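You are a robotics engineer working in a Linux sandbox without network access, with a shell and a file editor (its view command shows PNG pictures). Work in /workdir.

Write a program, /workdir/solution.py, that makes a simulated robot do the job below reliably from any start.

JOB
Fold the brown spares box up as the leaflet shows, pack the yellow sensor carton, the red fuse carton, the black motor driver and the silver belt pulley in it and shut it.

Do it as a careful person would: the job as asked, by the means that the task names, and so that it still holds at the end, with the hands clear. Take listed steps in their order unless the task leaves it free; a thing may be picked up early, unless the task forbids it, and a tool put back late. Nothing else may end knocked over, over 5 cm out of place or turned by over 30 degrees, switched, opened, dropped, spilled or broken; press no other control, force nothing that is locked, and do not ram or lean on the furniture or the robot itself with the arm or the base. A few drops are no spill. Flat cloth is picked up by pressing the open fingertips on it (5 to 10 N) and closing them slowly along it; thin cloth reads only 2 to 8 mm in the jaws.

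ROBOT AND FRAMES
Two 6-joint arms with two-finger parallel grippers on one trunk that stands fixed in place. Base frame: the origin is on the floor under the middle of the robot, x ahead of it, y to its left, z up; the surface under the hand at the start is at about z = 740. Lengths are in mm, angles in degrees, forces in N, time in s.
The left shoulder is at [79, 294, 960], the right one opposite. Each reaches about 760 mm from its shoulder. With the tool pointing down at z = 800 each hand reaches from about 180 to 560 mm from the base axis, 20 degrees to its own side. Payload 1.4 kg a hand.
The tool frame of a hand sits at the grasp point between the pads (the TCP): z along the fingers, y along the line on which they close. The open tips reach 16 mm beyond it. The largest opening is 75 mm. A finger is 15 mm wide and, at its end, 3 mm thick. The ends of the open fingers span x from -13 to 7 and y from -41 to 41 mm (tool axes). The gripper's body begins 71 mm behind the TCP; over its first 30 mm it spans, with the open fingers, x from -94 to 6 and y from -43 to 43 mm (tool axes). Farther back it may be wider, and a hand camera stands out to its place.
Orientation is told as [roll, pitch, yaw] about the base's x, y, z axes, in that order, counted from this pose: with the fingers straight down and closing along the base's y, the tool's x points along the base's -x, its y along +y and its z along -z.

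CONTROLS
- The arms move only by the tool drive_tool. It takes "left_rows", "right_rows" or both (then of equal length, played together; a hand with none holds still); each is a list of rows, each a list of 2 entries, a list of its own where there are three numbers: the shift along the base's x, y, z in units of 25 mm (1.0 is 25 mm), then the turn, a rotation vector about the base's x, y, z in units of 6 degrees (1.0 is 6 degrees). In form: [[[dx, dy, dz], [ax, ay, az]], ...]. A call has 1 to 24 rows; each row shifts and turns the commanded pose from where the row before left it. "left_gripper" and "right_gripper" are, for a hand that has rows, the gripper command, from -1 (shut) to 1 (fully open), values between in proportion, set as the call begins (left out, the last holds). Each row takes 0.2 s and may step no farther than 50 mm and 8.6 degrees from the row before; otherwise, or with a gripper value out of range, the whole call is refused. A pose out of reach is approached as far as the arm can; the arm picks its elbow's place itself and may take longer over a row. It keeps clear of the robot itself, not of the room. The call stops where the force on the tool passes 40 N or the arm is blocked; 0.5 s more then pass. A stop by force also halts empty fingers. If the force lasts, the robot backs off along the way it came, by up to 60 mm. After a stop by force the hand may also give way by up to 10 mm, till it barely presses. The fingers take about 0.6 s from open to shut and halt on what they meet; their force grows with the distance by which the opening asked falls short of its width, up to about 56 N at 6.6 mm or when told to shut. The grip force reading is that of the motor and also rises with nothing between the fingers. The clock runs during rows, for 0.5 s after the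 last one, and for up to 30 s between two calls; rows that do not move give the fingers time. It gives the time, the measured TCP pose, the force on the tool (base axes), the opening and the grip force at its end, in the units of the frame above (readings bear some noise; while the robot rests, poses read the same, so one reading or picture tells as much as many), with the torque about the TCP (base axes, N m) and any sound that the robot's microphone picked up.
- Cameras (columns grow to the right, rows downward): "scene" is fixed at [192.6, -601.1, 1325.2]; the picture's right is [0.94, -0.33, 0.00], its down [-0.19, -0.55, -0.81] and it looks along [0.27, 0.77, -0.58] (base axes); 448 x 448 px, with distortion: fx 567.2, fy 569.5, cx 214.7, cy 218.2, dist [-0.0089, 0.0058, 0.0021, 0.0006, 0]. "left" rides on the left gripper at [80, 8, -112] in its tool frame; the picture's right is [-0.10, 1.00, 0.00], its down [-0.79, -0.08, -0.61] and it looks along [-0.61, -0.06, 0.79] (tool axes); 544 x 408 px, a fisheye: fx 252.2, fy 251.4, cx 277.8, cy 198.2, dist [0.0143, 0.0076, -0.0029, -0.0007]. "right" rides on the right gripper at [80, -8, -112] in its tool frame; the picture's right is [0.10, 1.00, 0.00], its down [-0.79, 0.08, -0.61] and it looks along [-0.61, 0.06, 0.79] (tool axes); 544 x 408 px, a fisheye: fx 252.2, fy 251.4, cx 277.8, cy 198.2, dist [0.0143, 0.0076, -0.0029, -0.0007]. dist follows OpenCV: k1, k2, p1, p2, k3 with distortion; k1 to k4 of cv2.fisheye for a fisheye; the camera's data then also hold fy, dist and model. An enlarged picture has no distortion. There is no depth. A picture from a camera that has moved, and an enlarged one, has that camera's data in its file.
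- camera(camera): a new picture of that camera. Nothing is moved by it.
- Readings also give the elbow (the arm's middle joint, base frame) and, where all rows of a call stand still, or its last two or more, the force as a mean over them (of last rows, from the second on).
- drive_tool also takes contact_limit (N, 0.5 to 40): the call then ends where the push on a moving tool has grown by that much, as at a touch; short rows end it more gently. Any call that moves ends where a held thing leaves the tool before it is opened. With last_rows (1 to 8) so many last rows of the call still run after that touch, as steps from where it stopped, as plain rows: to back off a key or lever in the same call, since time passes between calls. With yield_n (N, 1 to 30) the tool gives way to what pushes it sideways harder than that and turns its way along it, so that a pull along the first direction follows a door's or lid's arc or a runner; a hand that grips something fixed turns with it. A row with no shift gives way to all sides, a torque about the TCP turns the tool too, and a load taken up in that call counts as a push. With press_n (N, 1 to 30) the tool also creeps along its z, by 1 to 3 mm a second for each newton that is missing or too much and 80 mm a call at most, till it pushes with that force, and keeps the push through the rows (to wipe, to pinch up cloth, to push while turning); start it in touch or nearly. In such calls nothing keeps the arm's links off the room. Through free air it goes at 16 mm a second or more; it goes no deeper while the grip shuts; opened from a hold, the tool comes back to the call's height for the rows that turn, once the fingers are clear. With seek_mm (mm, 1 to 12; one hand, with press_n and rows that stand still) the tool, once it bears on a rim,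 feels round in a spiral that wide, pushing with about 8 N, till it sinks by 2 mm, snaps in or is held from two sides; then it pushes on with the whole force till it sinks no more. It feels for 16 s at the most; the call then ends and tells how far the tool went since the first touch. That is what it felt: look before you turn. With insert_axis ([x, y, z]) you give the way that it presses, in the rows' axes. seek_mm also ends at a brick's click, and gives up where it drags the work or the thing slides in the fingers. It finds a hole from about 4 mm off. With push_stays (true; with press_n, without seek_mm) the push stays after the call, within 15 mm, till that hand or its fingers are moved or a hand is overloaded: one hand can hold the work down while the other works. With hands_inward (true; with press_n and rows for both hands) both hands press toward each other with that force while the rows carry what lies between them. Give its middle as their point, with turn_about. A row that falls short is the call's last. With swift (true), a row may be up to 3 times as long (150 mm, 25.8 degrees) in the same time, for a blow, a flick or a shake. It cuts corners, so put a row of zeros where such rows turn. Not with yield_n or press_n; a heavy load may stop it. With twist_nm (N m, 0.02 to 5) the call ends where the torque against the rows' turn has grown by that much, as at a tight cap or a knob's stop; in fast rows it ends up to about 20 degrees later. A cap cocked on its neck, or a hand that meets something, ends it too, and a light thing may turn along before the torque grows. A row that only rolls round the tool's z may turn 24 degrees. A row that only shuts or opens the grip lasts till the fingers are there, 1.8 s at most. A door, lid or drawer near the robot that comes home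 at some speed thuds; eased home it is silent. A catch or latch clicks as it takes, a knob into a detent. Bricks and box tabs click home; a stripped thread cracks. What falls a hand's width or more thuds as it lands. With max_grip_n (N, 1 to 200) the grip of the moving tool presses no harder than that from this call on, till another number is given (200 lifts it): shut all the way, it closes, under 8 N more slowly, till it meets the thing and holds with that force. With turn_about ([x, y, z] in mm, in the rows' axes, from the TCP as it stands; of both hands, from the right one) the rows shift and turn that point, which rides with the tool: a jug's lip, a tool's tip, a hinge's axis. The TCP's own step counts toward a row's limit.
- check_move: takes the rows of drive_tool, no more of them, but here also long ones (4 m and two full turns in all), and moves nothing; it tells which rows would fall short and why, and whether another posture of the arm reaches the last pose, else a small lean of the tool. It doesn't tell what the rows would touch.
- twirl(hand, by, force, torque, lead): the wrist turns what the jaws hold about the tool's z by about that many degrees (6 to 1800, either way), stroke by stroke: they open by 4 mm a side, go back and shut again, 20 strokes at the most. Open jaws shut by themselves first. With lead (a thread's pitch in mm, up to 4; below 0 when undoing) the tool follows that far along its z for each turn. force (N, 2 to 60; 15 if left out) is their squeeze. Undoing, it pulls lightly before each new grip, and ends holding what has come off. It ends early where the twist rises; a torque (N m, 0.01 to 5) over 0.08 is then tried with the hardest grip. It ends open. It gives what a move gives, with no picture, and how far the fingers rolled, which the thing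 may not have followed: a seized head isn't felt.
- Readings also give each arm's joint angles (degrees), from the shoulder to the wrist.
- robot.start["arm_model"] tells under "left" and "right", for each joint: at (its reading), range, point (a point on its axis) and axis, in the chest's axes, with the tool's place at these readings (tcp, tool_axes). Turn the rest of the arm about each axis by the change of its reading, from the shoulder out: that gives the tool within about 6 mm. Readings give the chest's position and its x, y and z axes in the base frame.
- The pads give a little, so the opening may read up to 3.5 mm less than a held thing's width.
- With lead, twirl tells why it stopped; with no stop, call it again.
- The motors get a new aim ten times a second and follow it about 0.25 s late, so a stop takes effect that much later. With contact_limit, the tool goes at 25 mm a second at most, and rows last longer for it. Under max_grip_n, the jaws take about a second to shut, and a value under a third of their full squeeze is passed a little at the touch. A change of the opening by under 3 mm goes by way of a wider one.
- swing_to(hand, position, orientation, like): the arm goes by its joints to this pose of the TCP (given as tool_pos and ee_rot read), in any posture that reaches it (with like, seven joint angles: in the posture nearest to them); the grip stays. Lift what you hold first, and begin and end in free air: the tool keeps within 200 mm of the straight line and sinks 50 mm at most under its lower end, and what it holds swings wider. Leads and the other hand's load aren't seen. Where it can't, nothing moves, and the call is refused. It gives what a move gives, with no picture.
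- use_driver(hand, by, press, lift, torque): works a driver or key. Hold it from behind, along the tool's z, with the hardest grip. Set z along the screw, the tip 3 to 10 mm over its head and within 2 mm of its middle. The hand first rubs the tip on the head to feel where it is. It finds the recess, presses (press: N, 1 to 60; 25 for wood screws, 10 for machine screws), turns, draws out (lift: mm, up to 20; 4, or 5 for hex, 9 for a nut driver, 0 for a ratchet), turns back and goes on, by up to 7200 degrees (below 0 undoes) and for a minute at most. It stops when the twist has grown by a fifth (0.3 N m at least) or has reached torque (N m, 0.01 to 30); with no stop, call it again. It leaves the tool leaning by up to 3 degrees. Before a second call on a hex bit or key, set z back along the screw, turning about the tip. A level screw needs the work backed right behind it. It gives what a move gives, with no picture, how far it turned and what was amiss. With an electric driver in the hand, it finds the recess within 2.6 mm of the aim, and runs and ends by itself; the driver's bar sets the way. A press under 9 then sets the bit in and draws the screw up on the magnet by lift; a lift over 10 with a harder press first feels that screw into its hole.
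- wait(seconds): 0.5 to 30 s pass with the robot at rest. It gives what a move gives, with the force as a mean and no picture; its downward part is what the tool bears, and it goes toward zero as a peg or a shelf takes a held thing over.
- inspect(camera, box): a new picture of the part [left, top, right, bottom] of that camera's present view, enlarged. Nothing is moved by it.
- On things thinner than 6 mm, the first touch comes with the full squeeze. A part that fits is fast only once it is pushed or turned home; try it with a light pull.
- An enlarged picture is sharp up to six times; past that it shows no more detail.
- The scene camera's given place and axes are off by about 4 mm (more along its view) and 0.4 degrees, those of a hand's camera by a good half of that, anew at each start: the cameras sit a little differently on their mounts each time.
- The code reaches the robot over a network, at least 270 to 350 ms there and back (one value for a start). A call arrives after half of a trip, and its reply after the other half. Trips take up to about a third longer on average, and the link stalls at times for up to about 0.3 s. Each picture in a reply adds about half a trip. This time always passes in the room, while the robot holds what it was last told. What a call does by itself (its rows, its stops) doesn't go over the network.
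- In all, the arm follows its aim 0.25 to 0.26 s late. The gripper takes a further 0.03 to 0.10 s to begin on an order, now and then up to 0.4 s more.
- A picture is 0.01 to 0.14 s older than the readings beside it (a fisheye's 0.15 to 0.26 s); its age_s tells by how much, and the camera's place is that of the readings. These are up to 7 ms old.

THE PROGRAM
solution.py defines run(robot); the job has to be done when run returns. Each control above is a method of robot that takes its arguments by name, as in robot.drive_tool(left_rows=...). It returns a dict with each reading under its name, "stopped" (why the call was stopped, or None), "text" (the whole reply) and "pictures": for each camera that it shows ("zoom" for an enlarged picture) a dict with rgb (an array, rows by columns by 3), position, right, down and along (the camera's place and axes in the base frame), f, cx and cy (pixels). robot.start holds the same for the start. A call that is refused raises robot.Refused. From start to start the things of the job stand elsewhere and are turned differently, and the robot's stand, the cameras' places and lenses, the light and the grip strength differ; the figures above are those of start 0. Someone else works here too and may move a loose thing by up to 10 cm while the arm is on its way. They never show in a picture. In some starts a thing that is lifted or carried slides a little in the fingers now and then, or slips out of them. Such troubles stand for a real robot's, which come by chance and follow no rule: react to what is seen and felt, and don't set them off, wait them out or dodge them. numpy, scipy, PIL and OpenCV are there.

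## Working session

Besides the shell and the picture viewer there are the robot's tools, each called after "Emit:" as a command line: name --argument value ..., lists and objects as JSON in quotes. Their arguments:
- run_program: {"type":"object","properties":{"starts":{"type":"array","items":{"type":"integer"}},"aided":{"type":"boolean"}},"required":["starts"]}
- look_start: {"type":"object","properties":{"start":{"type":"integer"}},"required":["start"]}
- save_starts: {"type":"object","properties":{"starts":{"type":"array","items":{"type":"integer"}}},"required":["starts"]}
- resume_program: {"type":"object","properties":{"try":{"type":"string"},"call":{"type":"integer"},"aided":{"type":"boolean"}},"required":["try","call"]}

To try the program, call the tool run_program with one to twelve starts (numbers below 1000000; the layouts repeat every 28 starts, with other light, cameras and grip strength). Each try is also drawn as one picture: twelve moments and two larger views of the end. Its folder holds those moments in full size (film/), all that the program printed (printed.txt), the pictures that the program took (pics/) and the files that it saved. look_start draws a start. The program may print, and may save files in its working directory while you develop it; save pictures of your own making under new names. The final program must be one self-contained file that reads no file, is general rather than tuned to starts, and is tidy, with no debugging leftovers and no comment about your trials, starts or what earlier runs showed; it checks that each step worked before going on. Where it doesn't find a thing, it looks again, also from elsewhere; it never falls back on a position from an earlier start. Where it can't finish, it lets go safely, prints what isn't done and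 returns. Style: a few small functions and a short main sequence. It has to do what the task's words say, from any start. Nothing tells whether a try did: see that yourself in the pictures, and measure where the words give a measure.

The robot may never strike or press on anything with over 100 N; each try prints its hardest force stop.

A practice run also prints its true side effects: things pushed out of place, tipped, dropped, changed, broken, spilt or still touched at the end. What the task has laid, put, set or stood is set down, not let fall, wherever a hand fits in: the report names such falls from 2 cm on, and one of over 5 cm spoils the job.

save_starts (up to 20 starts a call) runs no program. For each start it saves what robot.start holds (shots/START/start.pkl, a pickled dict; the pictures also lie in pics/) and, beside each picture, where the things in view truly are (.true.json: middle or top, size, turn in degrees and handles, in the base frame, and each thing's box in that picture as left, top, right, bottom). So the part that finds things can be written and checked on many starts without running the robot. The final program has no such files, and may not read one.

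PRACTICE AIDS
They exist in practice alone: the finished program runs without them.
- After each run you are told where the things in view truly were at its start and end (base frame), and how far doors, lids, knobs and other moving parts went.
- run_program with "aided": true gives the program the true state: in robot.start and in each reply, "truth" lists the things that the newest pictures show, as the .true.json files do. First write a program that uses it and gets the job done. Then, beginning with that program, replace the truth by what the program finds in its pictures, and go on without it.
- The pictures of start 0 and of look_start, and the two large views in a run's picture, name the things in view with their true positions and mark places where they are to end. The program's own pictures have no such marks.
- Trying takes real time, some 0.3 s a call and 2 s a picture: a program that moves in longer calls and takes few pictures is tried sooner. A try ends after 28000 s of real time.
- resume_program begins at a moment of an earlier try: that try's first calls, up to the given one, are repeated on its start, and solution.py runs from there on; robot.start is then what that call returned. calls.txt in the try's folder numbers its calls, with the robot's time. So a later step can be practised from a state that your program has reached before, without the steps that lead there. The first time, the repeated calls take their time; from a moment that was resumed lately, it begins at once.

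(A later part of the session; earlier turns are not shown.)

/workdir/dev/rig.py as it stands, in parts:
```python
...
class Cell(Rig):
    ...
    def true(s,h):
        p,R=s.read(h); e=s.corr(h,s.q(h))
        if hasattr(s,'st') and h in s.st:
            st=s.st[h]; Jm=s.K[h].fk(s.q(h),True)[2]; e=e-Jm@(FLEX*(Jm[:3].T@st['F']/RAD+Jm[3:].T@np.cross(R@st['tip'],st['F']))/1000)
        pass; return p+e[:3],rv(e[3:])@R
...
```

```bash
cd /workdir && cat src/e_fold.py
```

```text
# ---------------------------------------------------------------------------- folding

OWN_SIDE = {"left": 1, "right": -1}
OTHER = {"left": "right", "right": "left"}
CORNER = np.array([6.6, 0, 15.5])   # of the fingertips, on the camera's side
WALL = 54                           # height of the folded box
HOLD = 19
SETTING_TIME = 4                    # for which a crease is held bent, so that it springs back less
CARD_IN_JAWS = 1.0                  # the opening reads more than this with card between the fingers


def abreast(hand, pitch, lean=0.0):
    """Jaws along u and the camera on the hand's own side, leaning to that side by pitch and toward u by lean."""
    return stance(90 * OWN_SIDE[hand], pitch, lean * OWN_SIDE[hand])


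def waiting(hand, distance=100):
    """Where a hand has a good view of the box."""
    return Way((0, distance * OWN_SIDE[hand], 115), abreast(hand, 10))


def stand_by(cell, hands=HANDS, gap=75):
    cell.move({hand: [waiting(hand, 155)] for hand in hands}, dict.fromkeys(hands, gap))


def press_ways(spot, axes, force):
    """Ways that bring shut fingers down on a spot of the card and press it with a force."""
    return [Way((*spot[:2], max(75, spot[2] + 35)), axes, CORNER), Way(spot + 13 * UP, axes, CORNER),
            Way(spot, axes, CORNER, pace=5), Way(spot, axes, CORNER, -force * UP / 2), Way(spot, axes, CORNER, -force * UP)]


BLANK_SPOTS = {"left": [(0, 160), (60, 160), (110, 100)], "right": [(0, -290), (50, -285), (100, -220)]}
TRAY_SPOTS = {"left": [(0, 35)], "right": [(0, -215)]}


def slide(cell, target, spots):
    """Drags the card by two spots, under the fingertips, to a pose (x, y, yaw)."""
    start = cell.state[POSE].copy()
    down, along, up = {}, {}, {}
    for hand in HANDS:
        paths = [[turn(UP * yaw) @ [*spot, CARD] + [x, y, 0] for x, y, yaw in np.linspace(start, target, 7)] for spot in spots[hand]]
        path, axes = max(paths, key=lambda p: min(p[0][0], 240)), abreast(hand, 10)
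        down[hand] = press_ways(path[0], axes, 7)
        along[hand] = [Way(b, axes, CORNER, 3.6 * (b - a) / (np.linalg.norm(b - a) + 0.5) - 7 * UP, 20) for a, b in zip(path, path[1:])]
        up[hand] = [Way(path[-1], axes, CORNER, -7 * UP), Way(path[-1], axes, CORNER), Way(path[-1] + 72 * UP, axes, CORNER)]
    for ways in down, along, up:
        cell.move(ways, dict.fromkeys(HANDS, 0), frame=BASE_FRAME)
    cell.forget(POSE, target, [15, 15, 5])


def place_card(cell, target, spots):
    """Slides the card until it lies where both hands can work round it."""
    for _ in range(4):
        miss = target - cell.state[POSE]
        if (np.abs(miss) < [9, 15, 4]).all():
            return
        stand_by(cell)
        slide(cell, target, spots)
        stand_by(cell)
        cell.look("left", leeway=10)
        cell.look("right")


def holding(hand, lean):
    """Jaws along v and the camera toward the robot, leaning to the hand's own side."""
    return stance(180 + 20 * OWN_SIDE[hand], 0, lean * OWN_SIDE[hand])


class Holder:
    """A hand that pins the card to the mat at a spot."""

    def __init__(self, hand, u, v, axes, force, height=CARD):
        self.hand, self.spot = hand, np.array([u, v, height])
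        self.ways = press_ways(self.spot, axes, force)

    def hover(self):
        return {self.hand: self.ways[:1]}

    def press(self):
        return {self.hand: self.ways[1:]}

    def brace(self, force):
        return {self.hand: [self.ways[-1]._replace(force=self.ways[-1].force + force)]}

    def release(self):
        return {self.hand: self.ways[2::-1]}


class Leaf:
    """A panel whose parent lies flat, and the hands that fold it up; lift is the force this takes at its rim."""

    SPAN = 40

    def __init__(self, name, hand, holder, length, lift, pitch):
        self.name, self.hand, self.holder, self.length, self.lift, self.pitch = name, hand, holder, length, lift, pitch
        self.outward, self.deepest = PANELS[name].outward, max(0.3 * length, 15)
        self.outer = V * np.sign(self.axes(0)[:, 1] @ self.outward)
        self.nail, self.pad = CORNER - 2.3 * self.outer, CORNER + self.SPAN / 2 * self.outer

    def axes(self, lean):
        """Jaws across the crease, leaning toward it."""
        if self.outward[0]:
            return abreast(self.hand, self.pitch, -self.outward[0] * lean)
        return stance(180, self.pitch, -self.outward[1] * lean)

    def rim(self, along, angle):
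        """The lower edge of the rim at a crease angle, and the panel's direction and normal."""
        crease = np.cross(self.outward, UP)
        radial, normal = turn(crease * angle) @ self.outward, turn(crease * angle) @ UP
        hinge = self.outward * PANELS[self.name].hinge + np.abs(crease) * along + UP * CARD / 2
        return hinge + radial * self.length - normal * CARD / 2, radial, normal

    def beside(self, along, height, lean=5, tip=CORNER, force=(0, 0, 0), pace=30):
        return Way(self.rim(along, 0)[0] + 17 * self.outward + height * UP, self.axes(lean), tip, force, pace)

    def landing(self, along, lean, tip):
        """Ways that set a fingertip on the mat beside the flat panel."""
        return [*[self.beside(along, 32, lean, tip)] * 2, self.beside(along, 14, lean, tip, pace=10),
                self.beside(along, 0, lean, tip, pace=4), *[self.beside(along, 0, lean, tip, -4 * UP)] * 2]

    def land(self, cell, along, lean, tip):
        """Feels for the mat, and returns how much higher than known it lies."""
        ways = self.landing(along, lean, tip)
        cell.move({self.hand: ways}, hold=0)
        return -cell.miss(self.hand, ways[-1])[2] * UP

    def pry(self, cell, along, push):
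        """Pushes the flat rim toward the other hand with shut fingers, and carries it up by friction."""
        raised, rim = self.land(cell, along, 4, self.nail), self.rim(along, 0)[0]
        line = (self.holder.spot - rim) * [1, 1, 0]
        inward = line / -(line @ self.outward)
        ways = [Way(rim + raised, self.axes(4), self.nail, max(push, 7) * inward - down * UP, 10) for down in (3, 3, 3, 2)]
        cell.move({self.hand: ways, **self.holder.brace(-0.8 * push * inward)})
        if cell.miss(self.hand, ways[0]) @ self.outward < 10:
            ways = []
            for angle in range(0, 43, 4):
                rim, _, normal = self.rim(along, angle)
                force = turn(np.cross(self.outward, UP) * angle) @ inward * push + self.lift * min(angle / 13, 1) * normal
                ways.append(Way(rim + raised, self.axes(np.clip(angle - 14, 4, 16)), self.nail, force))
            cell.move({self.hand: ways})
        cell.move({self.hand: [self.beside(along, 40), self.beside(along, 75)], **self.holder.brace(0)})

    def sweep(self, along, first, last, undercut):
        """Ways on which the outer finger, leaning outward, leads the raised panel round its crease."""
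        flush, ways = 90 - undercut, []
        depth = np.clip(self.rim(along, first)[0][2] - 2, 4, self.deepest)
        for angle in np.linspace(first + 4, last, int(last - first) // 8 + 1):
            rim, radial, normal = self.rim(along, angle)
            reach = np.interp(angle, [flush - self.length / 3, flush + 20], [depth, self.deepest])
            force = np.interp(angle, [first, first + 35], [0.75, 1]) * normal - np.interp(angle, [25, 70], [1.25, 0]) * radial
            ways.append(Way(rim - reach * self.rim(along, max(angle, flush))[1], self.axes(-undercut), self.pad, force * self.lift))
        return ways

    def felt_angle(self, cell):
        """The crease's angle, if the panel touches the outer fingertip."""
        tip = cell.tip(self.hand, self.pad)
        return np.arctan2(tip[2] - CARD / 2, tip @ self.outward - PANELS[self.name].hinge) / RAD

    def flatten(self, cell, along, way):
        """Pushes the panel on from the upright, as hard as that takes, and presses it flat on its parent."""
        force, angle = self.lift, self.felt_angle(cell)
        for _ in range(10):
            if angle > 127:
                break
            rim, radial, _ = self.rim(along, min(angle + 25, 142))
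            way = way._replace(point=rim - self.deepest * radial, force=force * self.rim(along, angle + 15)[2], pace=6)
            cell.move({self.hand: [way]}, hold=0)
            before, angle = angle, self.felt_angle(cell)
            force += 1.2 * (angle < before + 12)
        ways = []
        for angle, force in zip(range(136, 177, 10), np.linspace(6, 17, 5)):
            rim, radial, _ = self.rim(along, angle)
            ways.append(way._replace(point=rim - 13 * radial, force=force * self.rim(along, np.clip(angle, 146, 172))[2], pace=30))
        cell.move({self.hand: ways, **self.holder.brace(0)}, hold=3)
        cell.pause(SETTING_TIME)
        rim, radial, _ = self.rim(along, 120)
        cell.move({self.hand: [ways[2]._replace(force=(0, 0, 0)), Way(rim - self.deepest * radial, way.axes, way.tip)]}, hold=0)

    def lead(self, cell, along, flat):
        """Leads the raised panel upright, or on till it lies flat, and lets it spring back."""
        first, last = min(cell.angle(self.name), 80), 98 if flat else 92
        choices = {undercut: self.landing(along, -undercut, self.pad) + self.sweep(along, first, last, undercut) for undercut in (15, 10, 5, 0)}
        undercut = cell.feasible(self.hand, choices)
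        ways, start = self.sweep(along, first, last, undercut), self.rim(along, first)[0]
        free = Way(start + 17 * self.outward, ways[0].axes, self.pad, pace=12)
        if start[2] > self.deepest + 5:
            entry = [free._replace(point=free.point + height * UP) for height in (20, 20, -self.deepest)]
        else:
            skim = self.land(cell, along, -undercut, self.pad) + UP * np.clip(start[2] - 6, 1, 4)
            entry = [free._replace(point=self.rim(along, 0)[0] + off * self.outward + skim, pace=5) for off in (17, 17, -5)]
            entry += [entry[-1]._replace(force=-1.25 * self.lift * self.outward - UP)] * 2
        cell.move({self.hand: entry + ways, **self.holder.brace(3 * self.outward)})
        if flat and self.felt_angle(cell) < 135:
            self.flatten(cell, along, ways[-1])
        away = ways[-1]._replace(point=ways[-1].point + 35 * self.outward + 25 * UP, force=(0, 0, 0))
        cell.move({self.hand: [away, self.beside(along, 75)], **self.holder.brace(0)})

    def fold_up(self, cell, pry_at, along, flat, enough):
        """Folds the panel, again and again until it stays up far enough."""
        hand, holder = self.hand, self.holder
        cell.move({hand: [self.beside(pry_at, 75)], **holder.hover()}, dict.fromkeys(HANDS, 0))
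        cell.look(holder.hand, leeway=3)
        cell.move(holder.press())
        cell.look(hand, leeway=5)
        for push in np.array([2.05, 2.3, 1.8, 2.15, 1.9, 2.3]) * self.lift:
            if cell.angle(self.name) < 12:
                cell.move({}, {hand: 0}, hold=2)
                self.pry(cell, pry_at, push)
                cell.expect(self.name, 10, 7)
                cell.look(hand, leeway=8)
                if self.rim(along, cell.angle(self.name))[0][2] < 3:
                    continue
            cell.move({}, {hand: self.SPAN}, hold=2)
            self.lead(cell, along, flat)
            for name in NAMES:
                if PANELS[name].parent == self.name:
                    cell.expect(name, -35 if flat else 10, 15)
            cell.look(hand, [self.name], leeway=6)
            if cell.angle(self.name) > enough:
                return
        raise Trouble(f"the {self.name} does not come up")


def raise_side(cell, sign):
    hand = "left" if sign > 0 else "right"
    own, holder = OWN_SIDE[hand], OTHER[hand]
    holder = Holder(holder, -44 if sign > 0 else 33, -26 * own, holding(holder, 29), HOLD)
    side = "far" if sign > 0 else "near"
    Leaf(side + " side", hand, holder, 50.5, 4.0, 33).fold_up(cell, 0, 20 * own, True, 84)
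    cell.move(holder.release())


def on_panel(cell, name, point, angles):
    """Box-frame place of a point of a panel, and the panel's turn, were some creases at other angles."""
    turns, shifts = folded([angles.get(crease, cell.angle(crease)) for crease in NAMES])
    k = NAMES.index(name)
    return turns[k] @ point + shifts[k], turns[k]


def ear_ways(cell, name, hand, azimuth, first, last):
    """Ways on which the jaws twist an ear in, holding its side wall upright, and ease it back to where it will rest."""
    sign, end = np.sign(PANELS[name].outline[0])
    reach = 42 if azimuth * end > 0 else 33
    ways = []
    for angle in *np.linspace(first, last, 11), 0.8 * last, 0.6 * last - 4:
        point = on_panel(cell, name, (sign * 110, end * (73 + reach), CARD / 2), {name: min(angle, 146), PANELS[name].parent: 90})[0]
        lean = turn(U * OWN_SIDE[hand] * np.interp(angle, [10, 70], [-14, 0])) @ turn(V * -6 * sign)
        ways.append(Way(point, lean @ stance(azimuth + sign * end * angle)))
    return ways


def turn_ear_in(cell, name, hand):
    """Takes an ear loosely between the fingers and twists it in as far as the wrist goes."""
    sign, end = np.sign(PANELS[name].outline[0])
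    lasts = [last for last in (154, 144, 134, 64, 52, 40, 28) if last > cell.angle(name) + 45]
    choices = {(last, ahead, azimuth): ear_ways(cell, name, hand, azimuth, cell.angle(name) + ahead, last)
               for last in lasts for ahead in (0, 12, 24) for azimuth in (90, -90)}
    ways = choices[cell.feasible(hand, choices)]
    top = on_panel(cell, name, (sign * 124, end * 110, CARD / 2), {})[0]
    start, rest = ways[0]._replace(point=np.r_[top[:2], ways[0].point[2]]), ways[-1]
    cell.move({hand: [start._replace(point=start.point + 42 * UP)] * 2 + [start._replace(pace=14)]}, {hand: 46})
    cell.move({}, {hand: 7}, hold=2)
    cell.move({hand: [ways[0]._replace(pace=6), *ways[1:-2]]})
    cell.pause(SETTING_TIME)
    cell.move({hand: ways[-2:]}, hold=0)
    cell.move({hand: [rest, rest, rest._replace(point=rest.point + 40 * UP, pace=20), waiting(hand)]}, {hand: 30})


def turn_ears_in(cell, end):
    worker = "left" if end == "front" else "right"
    holder = Holder(OTHER[worker], 0, 162 if end == "back" else -170, abreast(OTHER[worker], 22), 16)
    cell.move({worker: [waiting(worker)], **holder.hover()}, {holder.hand: 0})
    cell.move(holder.press())
    names = [f"{side} {end} ear" for side in ("far", "near")]
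    cell.look(worker, names, leeway=5)
    for name in names:
        for _ in range(4):
            if cell.angle(name) > 62:
                break
            turn_ear_in(cell, name, worker)
            cell.expect(PANELS[name].parent, cell.angle(PANELS[name].parent), 5)
            cell.look(worker, [name])
    cell.move(holder.release())


def roll_over(cell, leaf):
    """Rolls the inner wall over the ears with one finger while the other backs the front wall, then pinches it home."""
    span, ways = 35, []
    # front wall, roll beyond it, inward and downward force: the wall is drawn off the ears as the roll meets them
    stages = [(cell.angle("front wall"), 0, 0.5, -0.5), (70, 0, 1, -0.3), (88, 3, 1.2, 0), (91, 25, 2.8, 1.2), (91, 48, 3.5, 3),
              (91, 66, 2.5, 4.2), (90, 80, 1, 5), (88, 95, 0, 6), (88, 110, -0.5, 7), (90, 125, -0.5, 7), (90, 138, -0.5, 7)]
    for wall, over, inward, down in stages:
        angles = {"front wall": wall, "wall top": over * 0.6, "inner wall": over * 0.4}
        point = on_panel(cell, "inner wall", (0, 134.3 + np.interp(over, [90, 135], [27, 32]), 0), angles)[0]
        axes = leaf.axes(np.interp(over, [80, 135], [-26, -10]))
        ways.append(Way(point, axes, CORNER - (span / 2 + 1.5) * leaf.outer, -inward * V - down * UP, 9))
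    outside = ways[0]._replace(point=ways[0].point + 32 * V, force=(0, 0, 0), pace=30)
    cell.move({leaf.hand: [outside._replace(point=outside.point + 25 * UP), outside]}, {leaf.hand: span})
    cell.move({leaf.hand: ways}, hold=0)
    pinch_roll(cell, leaf)


def pinch_roll(cell, leaf):
    """Squeezes the roll shut, then rubs the inner wall down with a light grip until its tabs click into their slots."""
    hand, clicks = leaf.hand, cell.clicks

    def astride(v, height, lean, down=0):
        return Way((0, v, height), leaf.axes(lean), CORNER, -down * UP, 3)

    cell.move({hand: [astride(66, 21, 0, 3)._replace(pace=5)]}, {hand: 25})
    cell.move({OTHER[hand]: leaf.holder.release()[OTHER[hand]] + [waiting(OTHER[hand], 155)]})
    for squeeze in (11, 16, 8, 13):
        cell.move({hand: [astride(67, 12, 6, 3), astride(67, 12, 6)]}, {hand: 30}, hold=2, max_grip_n=200)
        cell.move({hand: [astride(75, 16, 4)]}, {hand: 0}, hold=3)
        cell.move({hand: [astride(73, 16, 0, 3)]}, {hand: 0}, hold=2, max_grip_n=squeeze)
        cell.move({hand: [astride(75, 12, 8, 12), astride(78, 7, 18, 17)]}, hold=3)
        cell.move({hand: [astride(73, 10, 4)]}, hold=0)
        if cell.clicks >= clicks + 2:
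            break
    cell.move({hand: [astride(73, 10, 4)] * 2 + [astride(73, 80, 0)._replace(pace=30), waiting(hand)]}, {hand: 44}, max_grip_n=200)


def press_roll(cell, hand):
    """Presses on the rolled wall's top, which seats the tabs."""
    ways = press_ways(np.array([0, 77, WALL]), abreast(hand, 0), 22)
    cell.move({hand: ways[:1]}, {hand: 6})
    cell.move({hand: ways[1:]}, hold=3)
    cell.move({hand: [*ways[2::-1], waiting(hand)]})


def raise_front(cell):
    holder = Holder("right", -4, -38, holding("right", 24), 18)
    leaf = Leaf("front wall", "left", holder, 105.3, 2.3, 15)
    leaf.fold_up(cell, 0, 0, False, 25)
    roll_over(cell, leaf)


def raise_wing(cell, sign):
    holder = Holder("left", *((-40, -182) if sign > 0 else (52, -168)), holding("left", 29), HOLD)
    Leaf("far wing" if sign > 0 else "near wing", "right", holder, 42.8, 4.0, 33).fold_up(cell, -205, -225, True, 85)
    cell.move(holder.release())


def raise_flap(cell):
    holder = Holder("left", -10, -175, holding("left", 25), HOLD)
    Leaf("flap", "right", holder, 41.2, 4.6, 15).fold_up(cell, 0, 0, True, 85)
    cell.move(holder.release())
```

```bash
cd /workdir && cat src/g_lid.py dev/dbg.py lg mont.py; cat tmp/t6.py; cat dev/coll.py
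```

```text
# ---------------------------------------------------------------------------- the lid

def lid_angles(total):
    """The back wall stands up first, then the lid's own crease bends."""
    back = min(total - min(total / 10, 5), 90)
    return {"back wall": back, "lid": total - back}


def lift_lid(cell):
    """Takes the lid by its flap and lifts it far enough for a finger to get behind it."""
    start, ways = cell.angle("back wall") + cell.angle("lid"), []
    for total in np.linspace(start, 48, 7):
        flap = np.interp(total, [start, 48], [min(cell.angle("flap"), 90), min(cell.angle("flap"), 75)])
        point = on_panel(cell, "flap", (0, -288, CARD / 2), {**lid_angles(total), "flap": flap})[0]
        ways.append(Way(point, stance(180, 15, total + flap - 90), force=min(total / 8, 1) * UP, pace=14))
    above = [way._replace(point=way.point - 50 * way.axes[:, 2], force=(0, 0, 0)) for way in (ways[0], ways[-2])]
    cell.move({"right": [above[0]._replace(point=above[0].point + 20 * UP, pace=30), above[0], ways[0]]}, {"right": 44})
    cell.move({}, {"right": 0}, hold=4)
    cell.move({"right": ways})
    cell.pause(SETTING_TIME)
    cell.move({"right": ways[-2:-4:-1]})
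    cell.move({"right": [ways[-3]] * 2 + [ways[-3]._replace(point=ways[-3].point + 50 * UP)]}, {"right": 60})


def lid_way(cell, total, lean=33):
    """Way on which shut fingers, leaning outward, push the lid from behind to a total angle of back wall and lid."""
    corner = on_panel(cell, "lid", (0, -270, 0), lid_angles(total))[0]
    radial, normal = turn(-U * total) @ -V, turn(-U * total) @ UP
    along = turn(-U * max(total, 101 - lean)) @ -V
    force = 1.3 * normal + np.interp(total, [30, 80, 120], [-1, 0, 0.8]) * radial
    return Way(corner - 27 * along, stance(180, 15, -lean), CORNER + 2.3 * V, force, 20)


def lid_ways(cell, first, last):
    return [lid_way(cell, total) for total in np.linspace(first, last, int(last - first) // 8 + 2)]


def push_lid(cell, last):
    """Gets behind the raised lid with the right hand and pushes it on."""
    first = cell.angle("back wall") + cell.angle("lid")
    if first < 11:
        raise Trouble("the lid does not come up")
    ways = lid_ways(cell, first, last)
    behind = ways[0]._replace(point=ways[0].point - 55 * V, force=(0, 0, 0), pace=30)
    cell.move({"right": [behind._replace(point=behind.point + 80 * UP), behind]}, {"right": 0})
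    cell.move({"right": ways})
import pickle, time, re, numpy as np, cv2
from core import *
import core
np.set_printoptions(precision=1,suppress=True,linewidth=200)
def log(*a):
    with open('log.txt','a') as f: print(*a,file=f)
def I(v): return '('+','.join('%d'%round(x) for x in v)+')'
def overlay(view,state,path=None,scale=1.5):
    im=cv2.resize(view.lens['rgb'][...,::-1],None,fx=scale,fy=scale)
    for y in view.pixels(placed(state,RIM[0],RIM[2])[0]): cv2.circle(im,tuple(int(c) for c in (y+.5)*scale),0,(255,255,0),-1)
    if path: cv2.imwrite(path,im)
    return im
def short(n): return ''.join(w[0] for w in n.replace('right','near').replace('left','far').replace('lid wing','g').replace('wing','g').replace('lid flap','flap').split()).upper()
class Dev(Cell):
    trace=False; n=0
    def truth(s,r):
        t=r.get('truth') or []; last=s.__dict__.setdefault('last',{}); out=[]
        for x in t:
            if 'now' in x and 'spares' in x['name']:
                k=short(x['name'][17:])
                if abs(x['now']-last.get(k,0))>1.9: last[k]=x['now']; out.append('%s=%.0f'%(k,x['now']))
            elif x['name']=='brown spares box':
                p=np.array([*x['centre'],(x['yaw']%360)-180,x['tilt']])
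                if np.abs(p-last.get('pose',0)).max()>1.9: last['pose']=p; out.append(I(p))
        return ' '.join(out)
    def move(s,ways,gaps=None,hold=1,frame=None,**kw):
        if s.trace and len(ways)==1:
            (h,ws),=ways.items()
            if len(ws)>s.trace:
                for i in range(0,len(ws),s.trace): s.move({h:ws[i:i+s.trace]},gaps,0,frame)
                return
        try: Cell.move(s,ways,gaps,hold,frame,**kw)
        except Trouble as e:
            log('TROUBLE',e,[l[:200] for l in s.reply['text'].split('\n') if 'short' in l]); raise
        o,F=frame or box_frame(s.state); o2,F2=box_frame(s.state)
        snd=[]
        log('t%.0f'%s.reply['t'],*['%s%se%s%s'%(h[0],I(w[-1].point),I((o2+F2@s.tip(h,w[-1].tip)-o)@F-w[-1].point),(' g%.2g'%s.gap(h) if .5<s.gap(h)<74 else '')+(' b%.1f'%s.borne(h) if s.arms[h].spring.any() else '')) for h,w in ways.items() if len(w)],s.truth(s.reply),*snd)
    def drive(s,*a):
        r=Cell.drive(s,*a)
        if s.reply['stopped']: log('[blocked]' if 'blocked' in s.reply['stopped'] else '[left tool]')
        for l in s.reply['text'].split('\n'):
            if re.search('sound|heard|click|thud',l): log('SOUND',l[:150],[k for k in s.reply if 'sound' in k])
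        return r
    def update(s,hand,view,guess,leeway):
        b=s.state.copy(); Cell.update(s,hand,view,guess,leeway); s.n+=1
        overlay(view,s.state,'pics/fit%03d.jpg'%s.n)
        log(' L%d'%s.n,hand[0],view.agreeing,I(s.state[POSE]),*['%s=%.0f'%(short(n),a) for n,a,o in zip(NAMES,s.state[ANGLES],s.__dict__.setdefault('seen',np.zeros(len(NAMES)))) if abs(a-o)>1.9]); s.seen=s.state[ANGLES].copy()
        return view
    def zoom(s,pt=(0,0,20),half=170):
        o,F=box_frame(s.state); pic=s.scene; d=o+F@pt-pic['position']; z=d@pic['along']
        x=d@pic['right']/z*pic['f']+pic['cx']; y=d@pic['down']/z*pic['f']+pic['cy']; k=half/z*pic['f']
        r=s.robot.inspect(camera='scene',box=[int(max(0,x-k)),int(max(0,y-k)),int(min(448,x+k)),int(min(448,y+k))]); log('  zoom',s.truth(r))
    def note(s,n,v): pass
    def snap(s,h): log('  snap',s.truth(s.robot.camera(camera=h)))
    def keep(s,name):
        s.ncalls=s.robot.n
        pickle.dump({k:v for k,v in s.__dict__.items() if k not in('robot','reply')},open(name+'.pkl','wb')); log('KEEP',name,'call',s.robot.n)
class Count:
    def __init__(s,r): s.r=r; s.n=0; s.start=r.start; s.Refused=r.Refused
    def __getattr__(s,k):
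        def f(**kw):
            out=getattr(s.r,k)(**kw); s.n+=1; return out
        return f
def cell_for(robot,path=None,n0=0):
    robot=Count(robot)
    import os; os.makedirs('pics',exist_ok=True)
    if path is None:
        c=Dev(robot); c.scene={k:v for k,v in robot.start['pictures']['scene'].items() if k!='rgb'}; return c
    import glob; r,n=path.split('/')
    c=Dev.__new__(Dev); c.__dict__.update(pickle.load(open(glob.glob(f'/workdir/runs/{r}_*/{n}.pkl')[0],'rb'))); c.robot=robot; c.reply=robot.start; c.n=0; c.trace=False; c.clicks=0; [a.limits.__setitem__((2,0),LEAST_ELBOW) for a in c.arms.values()]; robot.n=getattr(c,'ncalls',n0)
    return c
def true_tip(c,h,tip):
    """tip place from the hand's picture, the box taken as known"""
    keep=c.state.copy(),c.doubt.copy()
    view=View(c.robot.camera(camera=h)['pictures'][h],c.arms[h].cast)
    c.doubt=np.eye(len(c.state))*1e-4; c.forget(FAULTS[h][REMAINDER],0,[15,15,15,5,5,5])
    best=None
    for dz in (0,10,20):
        for dx in (-10,0,10):
            g=c.state.copy(); g[FAULTS[h][REMAINDER]]=[dx,0,dz,0,0,0]; f=c.fit(h,view,g,0)
            if best is None or f.agreeing>best.agreeing: best=f
    c.aim_camera(h,view,best.state); c.n+=1; overlay(view,best.state,'pics/fit%03d.jpg'%c.n)
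    p,R=c.arms[h].true_pose(c.joints(h),best.state[FAULTS[h]]); o,F=box_frame(c.state)
    out='cam%d %s rem%s'%(best.agreeing,I((p+R@tip-o)@F),best.state[FAULTS[h][REMAINDER]].round(1))
    c.state,c.doubt=keep
    return out
def play(c,h):
    """true less read joint angles from the hand's picture, beyond the model, and the gravity loads"""
    keep=c.state.copy(),c.doubt.copy(); arm=c.arms[h]
    view=View(c.robot.camera(camera=h)['pictures'][h],arm.cast)
    c.doubt=np.eye(len(c.state))*1e-4; c.forget(FAULTS[h][REMAINDER],0,[1.5,1.5,1.5,.1,.1,.1]); k=FAULTS[h][:6]; c.forget(k,c.state[k],[.3,.4,.4,6,6,3])
    best=None
    for a in (0,3,-3,6):
        for b in (0,3,-3):
            g=c.state.copy(); g[k[3]]+=a; g[k[4]]+=b; f=c.fit(h,view,g,0)
            if best is None or f.agreeing>best.agreeing: best=f
    q=c.joints(h); place,axes,rates,piv=arm.forward(q); m=place-axes@[44,0,100]
    loads=np.array([np.cross(m-piv[j],-0.0118*UP)@rates[3:,j] for j in (3,4,5)])
    out=best.agreeing,(best.state-keep[0])[k],loads,q-arm.joints
    c.state,c.doubt=keep
    return out
#!/bin/bash
d=$(ls -d /workdir/runs/* | tail -1); echo $d; sed 's/  */ /g; s/ *$//' $d/log.txt | tail -n ${1:-1000} | tr '\n' '|'; echo; ls $d/pics 2>/dev/null | grep zoom.png | sed 's/.png//' | tr '\n' ' '
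#!/usr/bin/env python3
"""mont.py cols scale files... -> tmp/a.png"""
import sys, os
from PIL import Image, ImageDraw
cols=int(sys.argv[1]); sc=float(sys.argv[2]); fs=sys.argv[3:]
ims=[Image.open(f).convert('RGB') for f in fs]
w=int(max(i.size[0] for i in ims)*sc); h=int(max(i.size[1] for i in ims)*sc)
rows=(len(ims)+cols-1)//cols
M=Image.new('RGB',(w*cols,h*rows))
for k,(f,im) in enumerate(zip(fs,ims)):
    im=im.resize((int(im.size[0]*sc),int(im.size[1]*sc)),Image.LANCZOS)
    ImageDraw.Draw(im).text((3,2),os.path.basename(f)[:-4],fill=(255,255,0))
    M.paste(im,((k%cols)*w,(k//cols)*h))
M.save('/workdir/tmp/a.png')
import sys; sys.path.insert(0,'dev')
from coll import *
P=[(380,70,0),(400,55,-4),(415,62,2)]
for s in (1,-1): dry('wing%d'%s,lambda c:raise_wing(c,s),P)
dry('flap',raise_flap,P)
dry('wall',raise_front,P)
for s in (1,-1): dry('side%d'%s,lambda c:raise_side(c,s),P)
import pickle,numpy as np
from core import *
_st=pickle.load(open('/workdir/shots/9/start.pkl','rb')); ARMS={h:Arm(h,_st) for h in HANDS}
def links(h,p,R):
    a=ARMS[h]; q=a.inverse(p,R)
    if q is None: return None
    p,R,Jm,pt=a.forward(q); ax=Jm[3:].T
    def fr(o,x,y): x=unit(x-y*(x@y)); return o,np.stack([x,y,np.cross(x,y)],1)
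    c=p+R@[-44,0,-166.6]; z=R[:,2]; out=unit(np.cross(ax[3],-z)); 
    return [(p,R*[1,1 if h=='left' else -1,1]),fr(c,np.cross(ax[3],unit(pt[3]-c-ax[3]*((pt[3]-c)@ax[3]))),ax[3]),fr(pt[3],pt[3]-pt[2],ax[3]),fr(pt[2],pt[2]-pt[1],ax[3])]
def centres(F,L,S): return np.array([F[l][0]+F[l][1]@s[:3] for l,s in zip(L,S)])
try: L_,S_=pickle.load(open('/workdir/dev/spheres.pkl','rb'))
except Exception: pass
def clearance(a,b):
    A,B=centres(links('left',*a),L_,S_),centres(links('right',*b),L_,S_)
    d=np.linalg.norm(A[:,None]-B,axis=-1)-S_[:,3][:,None]-S_[:,3]; k=np.unravel_index(d.argmin(),d.shape)
    return d.min(),k
G=np.array([(6,43,-71,0),(6,-43,-71,0),(-94,43,-71,0),(-94,-43,-71,0),(6,43,-101,0),(6,-43,-101,0),(-94,43,-101,0),(-94,-43,-101,0),(-44,0,-130,30),(-44,0,-160,30),(85,8,-120,18),(0,0,10,7),(-20,0,-30,15)],float)
def plate(a):
    A=a[0]+G[:,:3]@a[1].T
    return (np.hypot(np.maximum(A[:,0]-155,0),np.maximum(A[:,2]-880,0))+np.minimum(A[:,0]-155,0)*(A[:,2]<880)-G[:,3]).min()
class Dry(Cell):
    """runs the actions without a robot and notes the least clearances"""
    def __init__(s,pose):
        class R: start=_st
        Cell.__init__(s,R); s.state[POSE]=pose; s.notes=[]; s.gaps=dict.fromkeys(HANDS,75)
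        for h,y in (('left',200),('right',-140)):
            a=s.arms[h]; a.command=np.array([330,y,880.]),abreast(h,10); a.joints=a.inverse(*a.command); a.goal=*a.command,np.zeros(3)
    def look(s,h,creases=(),leeway=0):
        for n in creases: s.expect(n,(-38 if len(creases)>1 else 25 if s.angle(n)<0 and ('near' in n) else 72) if n.endswith(" ear") else 45 if "wall" in n else 90)
        class V: agreeing=100
        return V
    def gap(s,h): return s.gaps[h]
    def pause(s,*a): pass
    dwell=0
    def zoom(s,*a): pass
    def keep(s,*a): pass
    def snap(s,*a): pass
    def tip(s,h,tip=(0,0,15.5)):
        p,R,_=s.arms[h].goal; o,F=box_frame(s.state); return (p+R@tip-o)@F
    def miss(s,h,w): return np.zeros(3)
    clicks=0
    def move(s,ways,gaps=None,hold=1,frame=None,**kw):
        frame=frame or box_frame(s.state); P={}; sl=99
        for h in HANDS:
            a=s.arms[h]; p,R=a.command; P[h]=[(p,R)]
            P[h]+=within_rows(a.command,a.commands(ways.get(h,[]),*frame,s.state[FAULTS[h]])); a.command=P[h][-1]
            if len(P[h])>1: sl=min([sl]+[a.slack(a.inverse(*x)) for x in P[h][1::3]])
        n=max(map(len,P.values())); c=[]
        for i in list(range(1,n,2))+[n-1]:
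            x=[P[h][min(i,len(P[h])-1)] for h in HANDS]; k=clearance(*x); c.append((k[0],min(map(plate,x)),*k[1]))
        g=[s.arms[h].goal[:2] for h in HANDS]; c=np.array(c)
        k=clearance(*g); k=(k[0],*k[1]) if k[0]<c[:,0].min() else c[c[:,0].argmin(),[0,2,3]]; s.notes.append((k[0],c[:,1].min(),sl,n,k[1],k[2]))
POSES=[(350,70,0),(325,70,0),(395,50,0),(340,50,-10),(340,90,10),(330,130,30)]
def dry(name,f,poses=POSES[:1]+POSES[2:]):
    out=[]
    for p in poses:
        c=Dry(p)
        try: f(c); N=np.array(c.notes); out.append('%3.0f@%d(%d,%d) %3.0f@%d %2.0f'%(N[:,0].min(),N[:,0].argmin(),*N[N[:,0].argmin(),4:],N[:,1].min(),N[:,1].argmin(),N[:,2].min()))
        except Trouble as e: out.append('REACH@%d %s'%(len(c.notes),str(e).split()[1]))
    print('%-22s'%name,' | '.join(out))
```

```bash
cd /workdir && ./lg 60; ls tmp/*.png | head -50; ls runs/076*/ runs/076*/pics | head -80; cat shots/10/pics/*scene*.true.json | head -c 5000
```

```text
/workdir/runs/076_start10
 L11 l 256 (405,71,1)|t513 l(-40,-182,3)e(-6,0,-1) b0.9| L12 r 211 (408,70,1)|t514|t518 r(139,-205,0)e(-3,-1,-3) b0.8|t520 r(122,-205,-3)e(3,1,1) b0.9 l(-40,-182,3)e(-9,3,0) b0.9|t524 r(113,-205,25)e(3,1,2) b0.9 FG=38|t526 r(139,-205,75)e(-3,-1,-8) l(-40,-182,3)e(-7,2,-1) b0.9 FG=15| L13 r 173 (409,70,0) FG=14|t528|t532 r(139,-225,0)e(-3,-1,-4) g40 b0.7|t538 r(77,-225,30)e(-4,-2,2) g40 b0.8 l(-40,-182,3)e(-9,2,0) b0.9 FG=103|t539 r(63,-225,24)e(-9,-3,-3) g40 b0.7 FG=140|t541 r(49,-225,5)e(-16,-3,-1) g40 b0.9 l(-40,-182,3)e(-7,1,0) b0.9 FG=172|t548 r(66,-225,26)e(6,1,6) g40 FG=108|t550 r(139,-225,75)e(-1,-1,-3) g40 l(-40,-182,3)e(-8,1,0) b0.9 FG=102| L14 r 235 (409,70,0) FG=102|t553 l(-40,-182,75)e(4,-3,4)|KEEP wings call 222|t557 r(0,-328,75)e(2,2,0) l(-10,-175,75)e(3,0,8)| L15 l 276 (406,71,1) FG=104|t561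 l(-10,-175,3)e(-3,-1,0) b0.9| L16 r 169 (409,71,0)|t562|t566 r(0,-328,0)e(-5,-2,-3) b0.6|t568 r(0,-311,-3)e(-6,0,0) b0.9 l(-10,-175,3)e(-3,0,-1) b0.9|t572 r(0,-303,24)e(-6,1,2) b0.9 F=41|t574 r(0,-328,75)e(2,0,1) l(-10,-175,3)e(-2,1,0) b0.9 F=16| L17 r 171 (408,72,0) F=18|t576|t580 r(0,-328,0)e(-5,-2,-3) g40 b0.6|t585 r(0,-268,28)e(-6,5,3) g40 b0.7 l(-10,-175,3)e(-5,-1,0) b0.9 F=101|t586 r(0,-255,23)e(-5,7,1) g40 b0.6 F=129|t589 r(0,-242,5)e(-4,8,0) g40 b0.9 l(-10,-175,3)e(-3,0,0) b0.9 F=172|t596 r(0,-258,25)e(-1,1,-1) g40 F=118|t598 r(0,-328,75)e(0,1,0) g40 l(-10,-175,3)e(-3,0,0) b0.9 F=102| L18 r 186 (406,75,0) F=104|t601 l(-10,-175,75)e(5,-1,1)|t605 l(0,155,115)e(-1,0,0) r(0,-155,115)e(-1,0,4)| L19 r 201 (406,75,0)|KEEP flap call 244|t607 l(0,155,115)e(-2,1,-1) r(0,-155,115)e(-2,0,2)|t611 l(406,110,3)e(-2,0,-2) b0.8 r(408,-140,3)e(-4,-1,-3) b0.8|t613 l(345,95,3)e(-10,2,-2) b0.8 r(345,-155,3)e(-10,-2,-1) b0.8 (362,61,741,0,0)|t616 l(345,95,75)e(1,0,-1) r(345,-155,75)e(0,3,-1)|t618 l(0,155,115)e(2,1,1) r(0,-155,115)e(-1,-1,1)| L20 l 168 (355,62,0)| L21 r 210 (353,62,0)|KEEP slid call 251|t624 l(0,73,26)e(0,1,2) g44|t626 l(0,73,26)e(0,0,1) g9 b1.0 (362,65,742,0,0)|t631 r(0,-270,20)e(-2,-1,2) g44 b-1926.8|t633 F=90|t637 r(0,-199,157)e(0,9,-5) g2.2 b2.5 (362,63,744,0,2) F=65 L=42 FS=89|t643 r(0,-235,118)e(-1,3,-1) g2.2 b1.4 F=76 L=27|t646 r(0,-235,168)e(0,0,3) g60 b-0.2 (362,62,742,0,1) F=82 FBE=76|t650 r(0,-260,190)e(1,-1,0) g60| L22 r 283 (356,61,0) BW=10| zoom|KEEP lifted call 262|
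314_zoom tmp/a.png
tmp/b.png
tmp/f04.png
tmp/f06.png
tmp/f08.png
tmp/f09.png
tmp/f10.png
tmp/f11.png
tmp/f12.png
tmp/f13.png
tmp/f14.png
tmp/f15.png
tmp/f16.png
tmp/f17.png
tmp/f18.png
tmp/f19.png
tmp/f20.png
tmp/f21.png
tmp/f22.png
tmp/f23.png
tmp/f24.png
tmp/f25.png
tmp/f26.png
tmp/f27.png
tmp/f28.png
tmp/f29.png
tmp/f30.png
tmp/f31.png
tmp/f32.png
tmp/f33.png
tmp/f34.png
tmp/f35.png
tmp/f36.png
tmp/f37.png
tmp/f38.png
tmp/f39.png
tmp/f40.png
tmp/f41.png
tmp/f42.png
tmp/f43.png
tmp/f44.png
tmp/f45.png
tmp/f46.png
tmp/f47.png
tmp/f48.png
tmp/f49.png
tmp/f50.png
tmp/f51.png
tmp/m_left.png
tmp/m_right.png
runs/076_start10/:
calls.txt
film
film.png
flap.pkl
front.pkl
lifted.pkl
log.txt
pics
printed.txt
slid.pkl
solution.py
wings.pkl

runs/076_start10/pics:
183_left.json
183_left.png
184_left.json
184_left.png
185_left.json
185_left.png
198_left.json
198_left.png
203_left.json
203_left.png
209_left.json
209_left.png
210_right.json
210_right.png
212_left.json
212_left.png
215_right.json
215_right.png
221_right.json
221_right.png
230_right.json
230_right.png
237_right.json
237_right.png
249_right.json
249_right.png
252_left.json
252_left.png
254_right.json
254_right.png
260_right.json
260_right.png
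270_right.json
270_right.png
273_left.json
273_left.png
276_right.json
276_right.png
282_right.json
282_right.png
292_right.json
292_right.png
295_right.json
295_right.png
301_left.json
301_left.png
302_right.json
302_right.png
313_right.json
313_right.png
314_zoom.json
314_zoom.png
fit001.jpg
fit002.jpg
fit003.jpg
fit004.jpg
fit005.jpg
fit006.jpg
fit007.jpg
fit008.jpg
fit009.jpg
fit010.jpg
fit011.jpg
fit012.jpg
fit013.jpg
{"time_s": 0.0, "things": [{"name": "brown spares box", "centre": [367.0, 24.0, 741.0], "size": [168.0, 153.0, 3.0], "yaw": 157.0, "tilt": 0, "foot_top_z": [740.0, 743.0], "box": [121, 215, 192, 289]}, {"name": "yellow sensor carton", "centre": [565.0, 170.0, 750.0], "size": [75.0, 32.0, 20.0], "yaw": 21.0, "tilt": 0, "foot_top_z": [740.0, 760.0], "box": [68, 178, 97, 209]}, {"name": "brown spares box inside", "top": [367.0, 22.0, 743.0], "size": [141.0, 116.0], "yaw": 157.0}, {"name": "red fuse carton", "centre": [617.0, 71.0, 750.0], "size": [50.0, 36.0, 20.0], "yaw": 158.0, "tilt": 0, "foot_top_z": [740.0, 760.0], "box": [107, 154, 125, 176]}, {"name": "black motor driver", "centre": [631.0, -19.0, 749.0], "size": [62.0, 42.0, 19.0], "yaw": -92.0, "tilt": 0, "foot_top_z": [740.0, 759.0], "box": [134, 141, 161, 162]}, {"name": "silver belt pulley", "centre": [624.0, -140.0, 750.0], "size": [39.0, 39.0, 20.0], "yaw": -59.0, "tilt": 0, "foot_top_z": [740.0, 760.0], "box": [185, 134, 200, 150]}, {"name": "yellow plug", "centre": [303.0, -431.0, 746.0], "size": [13.0, 13.0, 46.0], "yaw": -90.0, "tilt": 90, "foot_top_z": [739.0, 754.0], "box": [333, 217, 341, 234]}, {"name": "yellow plug", "centre": [303.0, -471.0, 746.0], "size": [13.0, 13.0, 46.0], "yaw": -90.0, "tilt": 90, "foot_top_z": [739.0, 754.0], "box": [348, 213, 356, 230]}, {"name": "yellow plug",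 "centre": [303.0, -391.0, 746.0], "size": [13.0, 13.0, 46.0], "yaw": -90.0, "tilt": 90, "foot_top_z": [739.0, 754.0], "box": [318, 222, 326, 239]}, {"name": "yellow plug", "centre": [303.0, -511.0, 746.0], "size": [13.0, 13.0, 46.0], "yaw": -90.0, "tilt": 90, "foot_top_z": [739.0, 754.0]}, {"name": "brown spares box right front ear", "centre": [307.0, 161.0, 741.0], "handles": [[320.0, 180.0, 741.0]], "moves": "turns", "axis": [0.92, -0.39, 0.0], "pivot": [295.0, 135.0, 741.0], "now": -0.0, "shut_open": [90.0, 0.0], "box": [96, 280, 122, 302]}, {"name": "brown spares box right side", "centre": [267.0, 67.0, 741.0], "moves": "turns", "axis": [0.39, 0.92, 0.0], "pivot": [290.0, 57.0, 741.0], "now": -0.0, "shut_open": [90.0, 0.0], "box": [119, 282, 182, 310]}, {"name": "yellow lead", "centre": [460.0, -432.0, 743.0], "corners": [[324.0, -431.0, 746.0], [596.0, -431.0, 746.0], [596.0, -431.0, 746.0], [324.0, -431.0, 746.0]], "top_z": 746.0, "box": [299, 125, 334, 217]}, {"name": "yellow lead", "centre": [460.0, -472.0, 743.0], "corners": [[324.0, -471.0, 746.0], [596.0, -471.0, 746.0], [596.0, -471.0, 746.0], [324.0, -471.0, 746.0]], "top_z": 746.0, "box": [313, 120, 349, 213]}, {"name": "brown spares box front wall", "centre": [408.0, 118.0, 741.0], "moves": "turns", "axis": [0.92, -0.39, 0.0], "pivot": [398.0, 94.0, 741.0], "now": -0.0, "shut_open": [90.0, 0.0], "box": [100, 212, 132, 282]}, {"name": "brown spares box wall top", "centre": [419.0, 144.0, 741.0], "moves": "turns", "axis": [0.92, -0.39, 0.0], "pivot": [418.0, 141.0, 741.0], "now": -0.0, "shut_open": [90.0, 0.0], "box": [99, 214, 113, 277]}]}
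```

```bash
cd /workdir && python3 -c "
import json
d=json.load(open('shots/10/pics/'+[f for f in __import__('os').listdir('shots/10/pics') if 'left' in f and 'true' in f][0]))
for t in d['things']: print({k:v for k,v in t.items() if k not in ('box',)})
" | cut -c1-260; ./mont.py 2 1.2 runs/076_start10/pics/314_zoom.png runs/076_start10/pics/313_right.png
```

```text
{'name': 'brown spares box', 'centre': [367.0, 24.0, 741.0], 'size': [168.0, 153.0, 3.0], 'yaw': 157.0, 'tilt': 0, 'foot_top_z': [740.0, 743.0]}
{'name': 'yellow sensor carton', 'centre': [565.0, 170.0, 750.0], 'size': [75.0, 32.0, 20.0], 'yaw': 21.0, 'tilt': 0, 'foot_top_z': [740.0, 760.0]}
{'name': 'brown spares box inside', 'top': [367.0, 22.0, 743.0], 'size': [141.0, 116.0], 'yaw': 157.0}
{'name': 'red fuse carton', 'centre': [617.0, 71.0, 750.0], 'size': [50.0, 36.0, 20.0], 'yaw': 158.0, 'tilt': 0, 'foot_top_z': [740.0, 760.0]}
{'name': 'black motor driver', 'centre': [631.0, -19.0, 749.0], 'size': [62.0, 42.0, 19.0], 'yaw': -92.0, 'tilt': 0, 'foot_top_z': [740.0, 759.0]}
{'name': 'silver belt pulley', 'centre': [624.0, -140.0, 750.0], 'size': [39.0, 39.0, 20.0], 'yaw': -59.0, 'tilt': 0, 'foot_top_z': [740.0, 760.0]}
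{'name': 'yellow plug', 'centre': [303.0, -431.0, 746.0], 'size': [13.0, 13.0, 46.0], 'yaw': -90.0, 'tilt': 90, 'foot_top_z': [739.0, 754.0]}
{'name': 'yellow plug', 'centre': [303.0, -471.0, 746.0], 'size': [13.0, 13.0, 46.0], 'yaw': -90.0, 'tilt': 90, 'foot_top_z': [739.0, 754.0]}
{'name': 'yellow plug', 'centre': [303.0, -391.0, 746.0], 'size': [13.0, 13.0, 46.0], 'yaw': -90.0, 'tilt': 90, 'foot_top_z': [739.0, 754.0]}
{'name': 'yellow plug', 'centre': [303.0, -511.0, 746.0], 'size': [13.0, 13.0, 46.0], 'yaw': -90.0, 'tilt': 90, 'foot_top_z': [739.0, 754.0]}
{'name': 'brown spares box right front ear', 'centre': [307.0, 161.0, 741.0], 'handles': [[320.0, 180.0, 741.0]], 'moves': 'turns', 'axis': [0.92, -0.39, 0.0], 'pivot': [295.0, 135.0, 741.0], 'now': -0.0, 'shut_open': [90.0, 0.0]}
{'name': 'brown spares box right side', 'centre': [267.0, 67.0, 741.0], 'moves': 'turns', 'axis': [0.39, 0.92, 0.0], 'pivot': [290.0, 57.0, 741.0], 'now': -0.0, 'shut_open': [90.0, 0.0]}
{'name': 'yellow lead', 'centre': [460.0, -432.0, 743.0], 'corners': [[324.0, -431.0, 746.0], [596.0, -431.0, 746.0], [596.0, -431.0, 746.0], [324.0, -431.0, 746.0]], 'top_z': 746.0}
{'name': 'yellow lead', 'centre': [460.0, -472.0, 743.0], 'corners': [[324.0, -471.0, 746.0], [596.0, -471.0, 746.0], [596.0, -471.0, 746.0], [324.0, -471.0, 746.0]], 'top_z': 746.0}
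{'name': 'brown spares box front wall', 'centre': [408.0, 118.0, 741.0], 'moves': 'turns', 'axis': [0.92, -0.39, 0.0], 'pivot': [398.0, 94.0, 741.0], 'now': -0.0, 'shut_open': [90.0, 0.0]}
{'name': 'brown spares box wall top', 'centre': [419.0, 144.0, 741.0], 'moves': 'turns', 'axis': [0.92, -0.39, 0.0], 'pivot': [418.0, 141.0, 741.0], 'now': -0.0, 'shut_open': [90.0, 0.0]}
```

View /workdir/tmp/a.png

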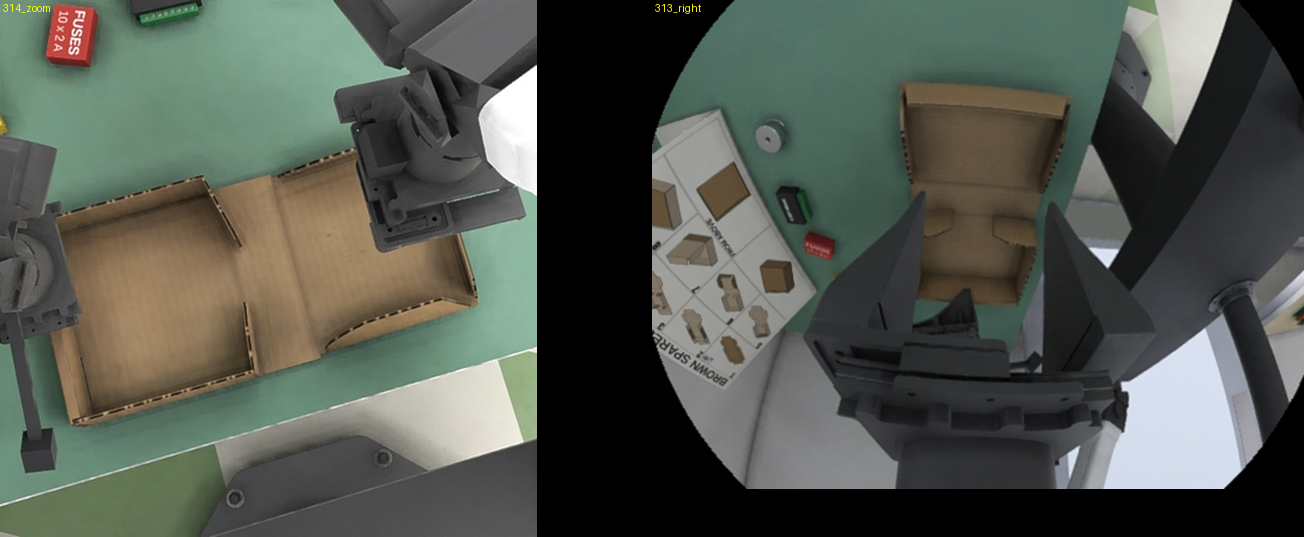

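```bash
cd /workdir && python3 -c "
import json,glob
s={}
for f in glob.glob('shots/*/pics/*.true.json'):
    for t in json.load(open(f))['things']:
        if 'spares' in t['name'] and 'moves' in t and 'shots/10' in f: s[t['name']]=(t['pivot'],t['centre'],t['shut_open'])
        elif 'spares' in t['name'] and 'moves' in t: s.setdefault(t['name'],None)
for k,v in s.items(): print(k,v)
"; tail -30 runs/076_start10/calls.txt | cut -c1-150; ls runs/076_start10/film; cat runs/076_start10/printed.txt | tail -5
```

```text
brown spares box left lid wing None
brown spares box right side ([290.0, 57.0, 741.0], [267.0, 67.0, 741.0], [90.0, 0.0])
brown spares box lid None
brown spares box left back ear None
brown spares box right back ear None
brown spares box lid flap None
brown spares box right front ear ([295.0, 135.0, 741.0], [307.0, 161.0, 741.0], [90.0, 0.0])
brown spares box back wall None
brown spares box front wall ([398.0, 94.0, 741.0], [408.0, 118.0, 741.0], [90.0, 0.0])
brown spares box wall top ([418.0, 141.0, 741.0], [419.0, 144.0, 741.0], [90.0, 0.0])
brown spares box inner wall None
brown spares box left side None
brown spares box right lid wing None
brown spares box left front ear None
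233 576.2 s drive_tool
234 579.6 s drive_tool
235 584.9 s drive_tool
236 586.4 s drive_tool
237 588.8 s drive_tool
238 593.7 s wait
239 595.5 s drive_tool
240 597.9 s drive_tool
241 598.2 s camera
242 601.1 s drive_tool
243 605.4 s drive_tool
244 605.8 s camera
245 607.2 s drive_tool
246 610.7 s drive_tool
247 613.2 s drive_tool
248 615.7 s drive_tool
249 618.0 s drive_tool
250 618.3 s camera
251 618.9 s camera
252 623.8 s drive_tool
253 625.8 s drive_tool
254 630.7 s drive_tool
255 632.8 s drive_tool
256 636.6 s drive_tool
257 641.5 s wait
258 643.3 s drive_tool
259 646.0 s drive_tool
260 649.8 s drive_tool
261 650.2 s camera
262 650.8 s inspect
00_363s.png
01_385s.png
02_406s.png
03_428s.png
04_452s.png
05_477s.png
06_503s.png
07_532s.png
08_561s.png
09_594s.png
10_626s.png
11_651s.png
    push_lid(c,60); c.move({'right':lid_ways(c,60,98)}); c.pause(4); c.zoom((0,-60,80),220)
    ~~~~~~~~^^^^^^
  File "/workdir/dev/core.py", line 1050, in push_lid
    raise Trouble("the lid does not come up")
core.Trouble: the lid does not come up
```

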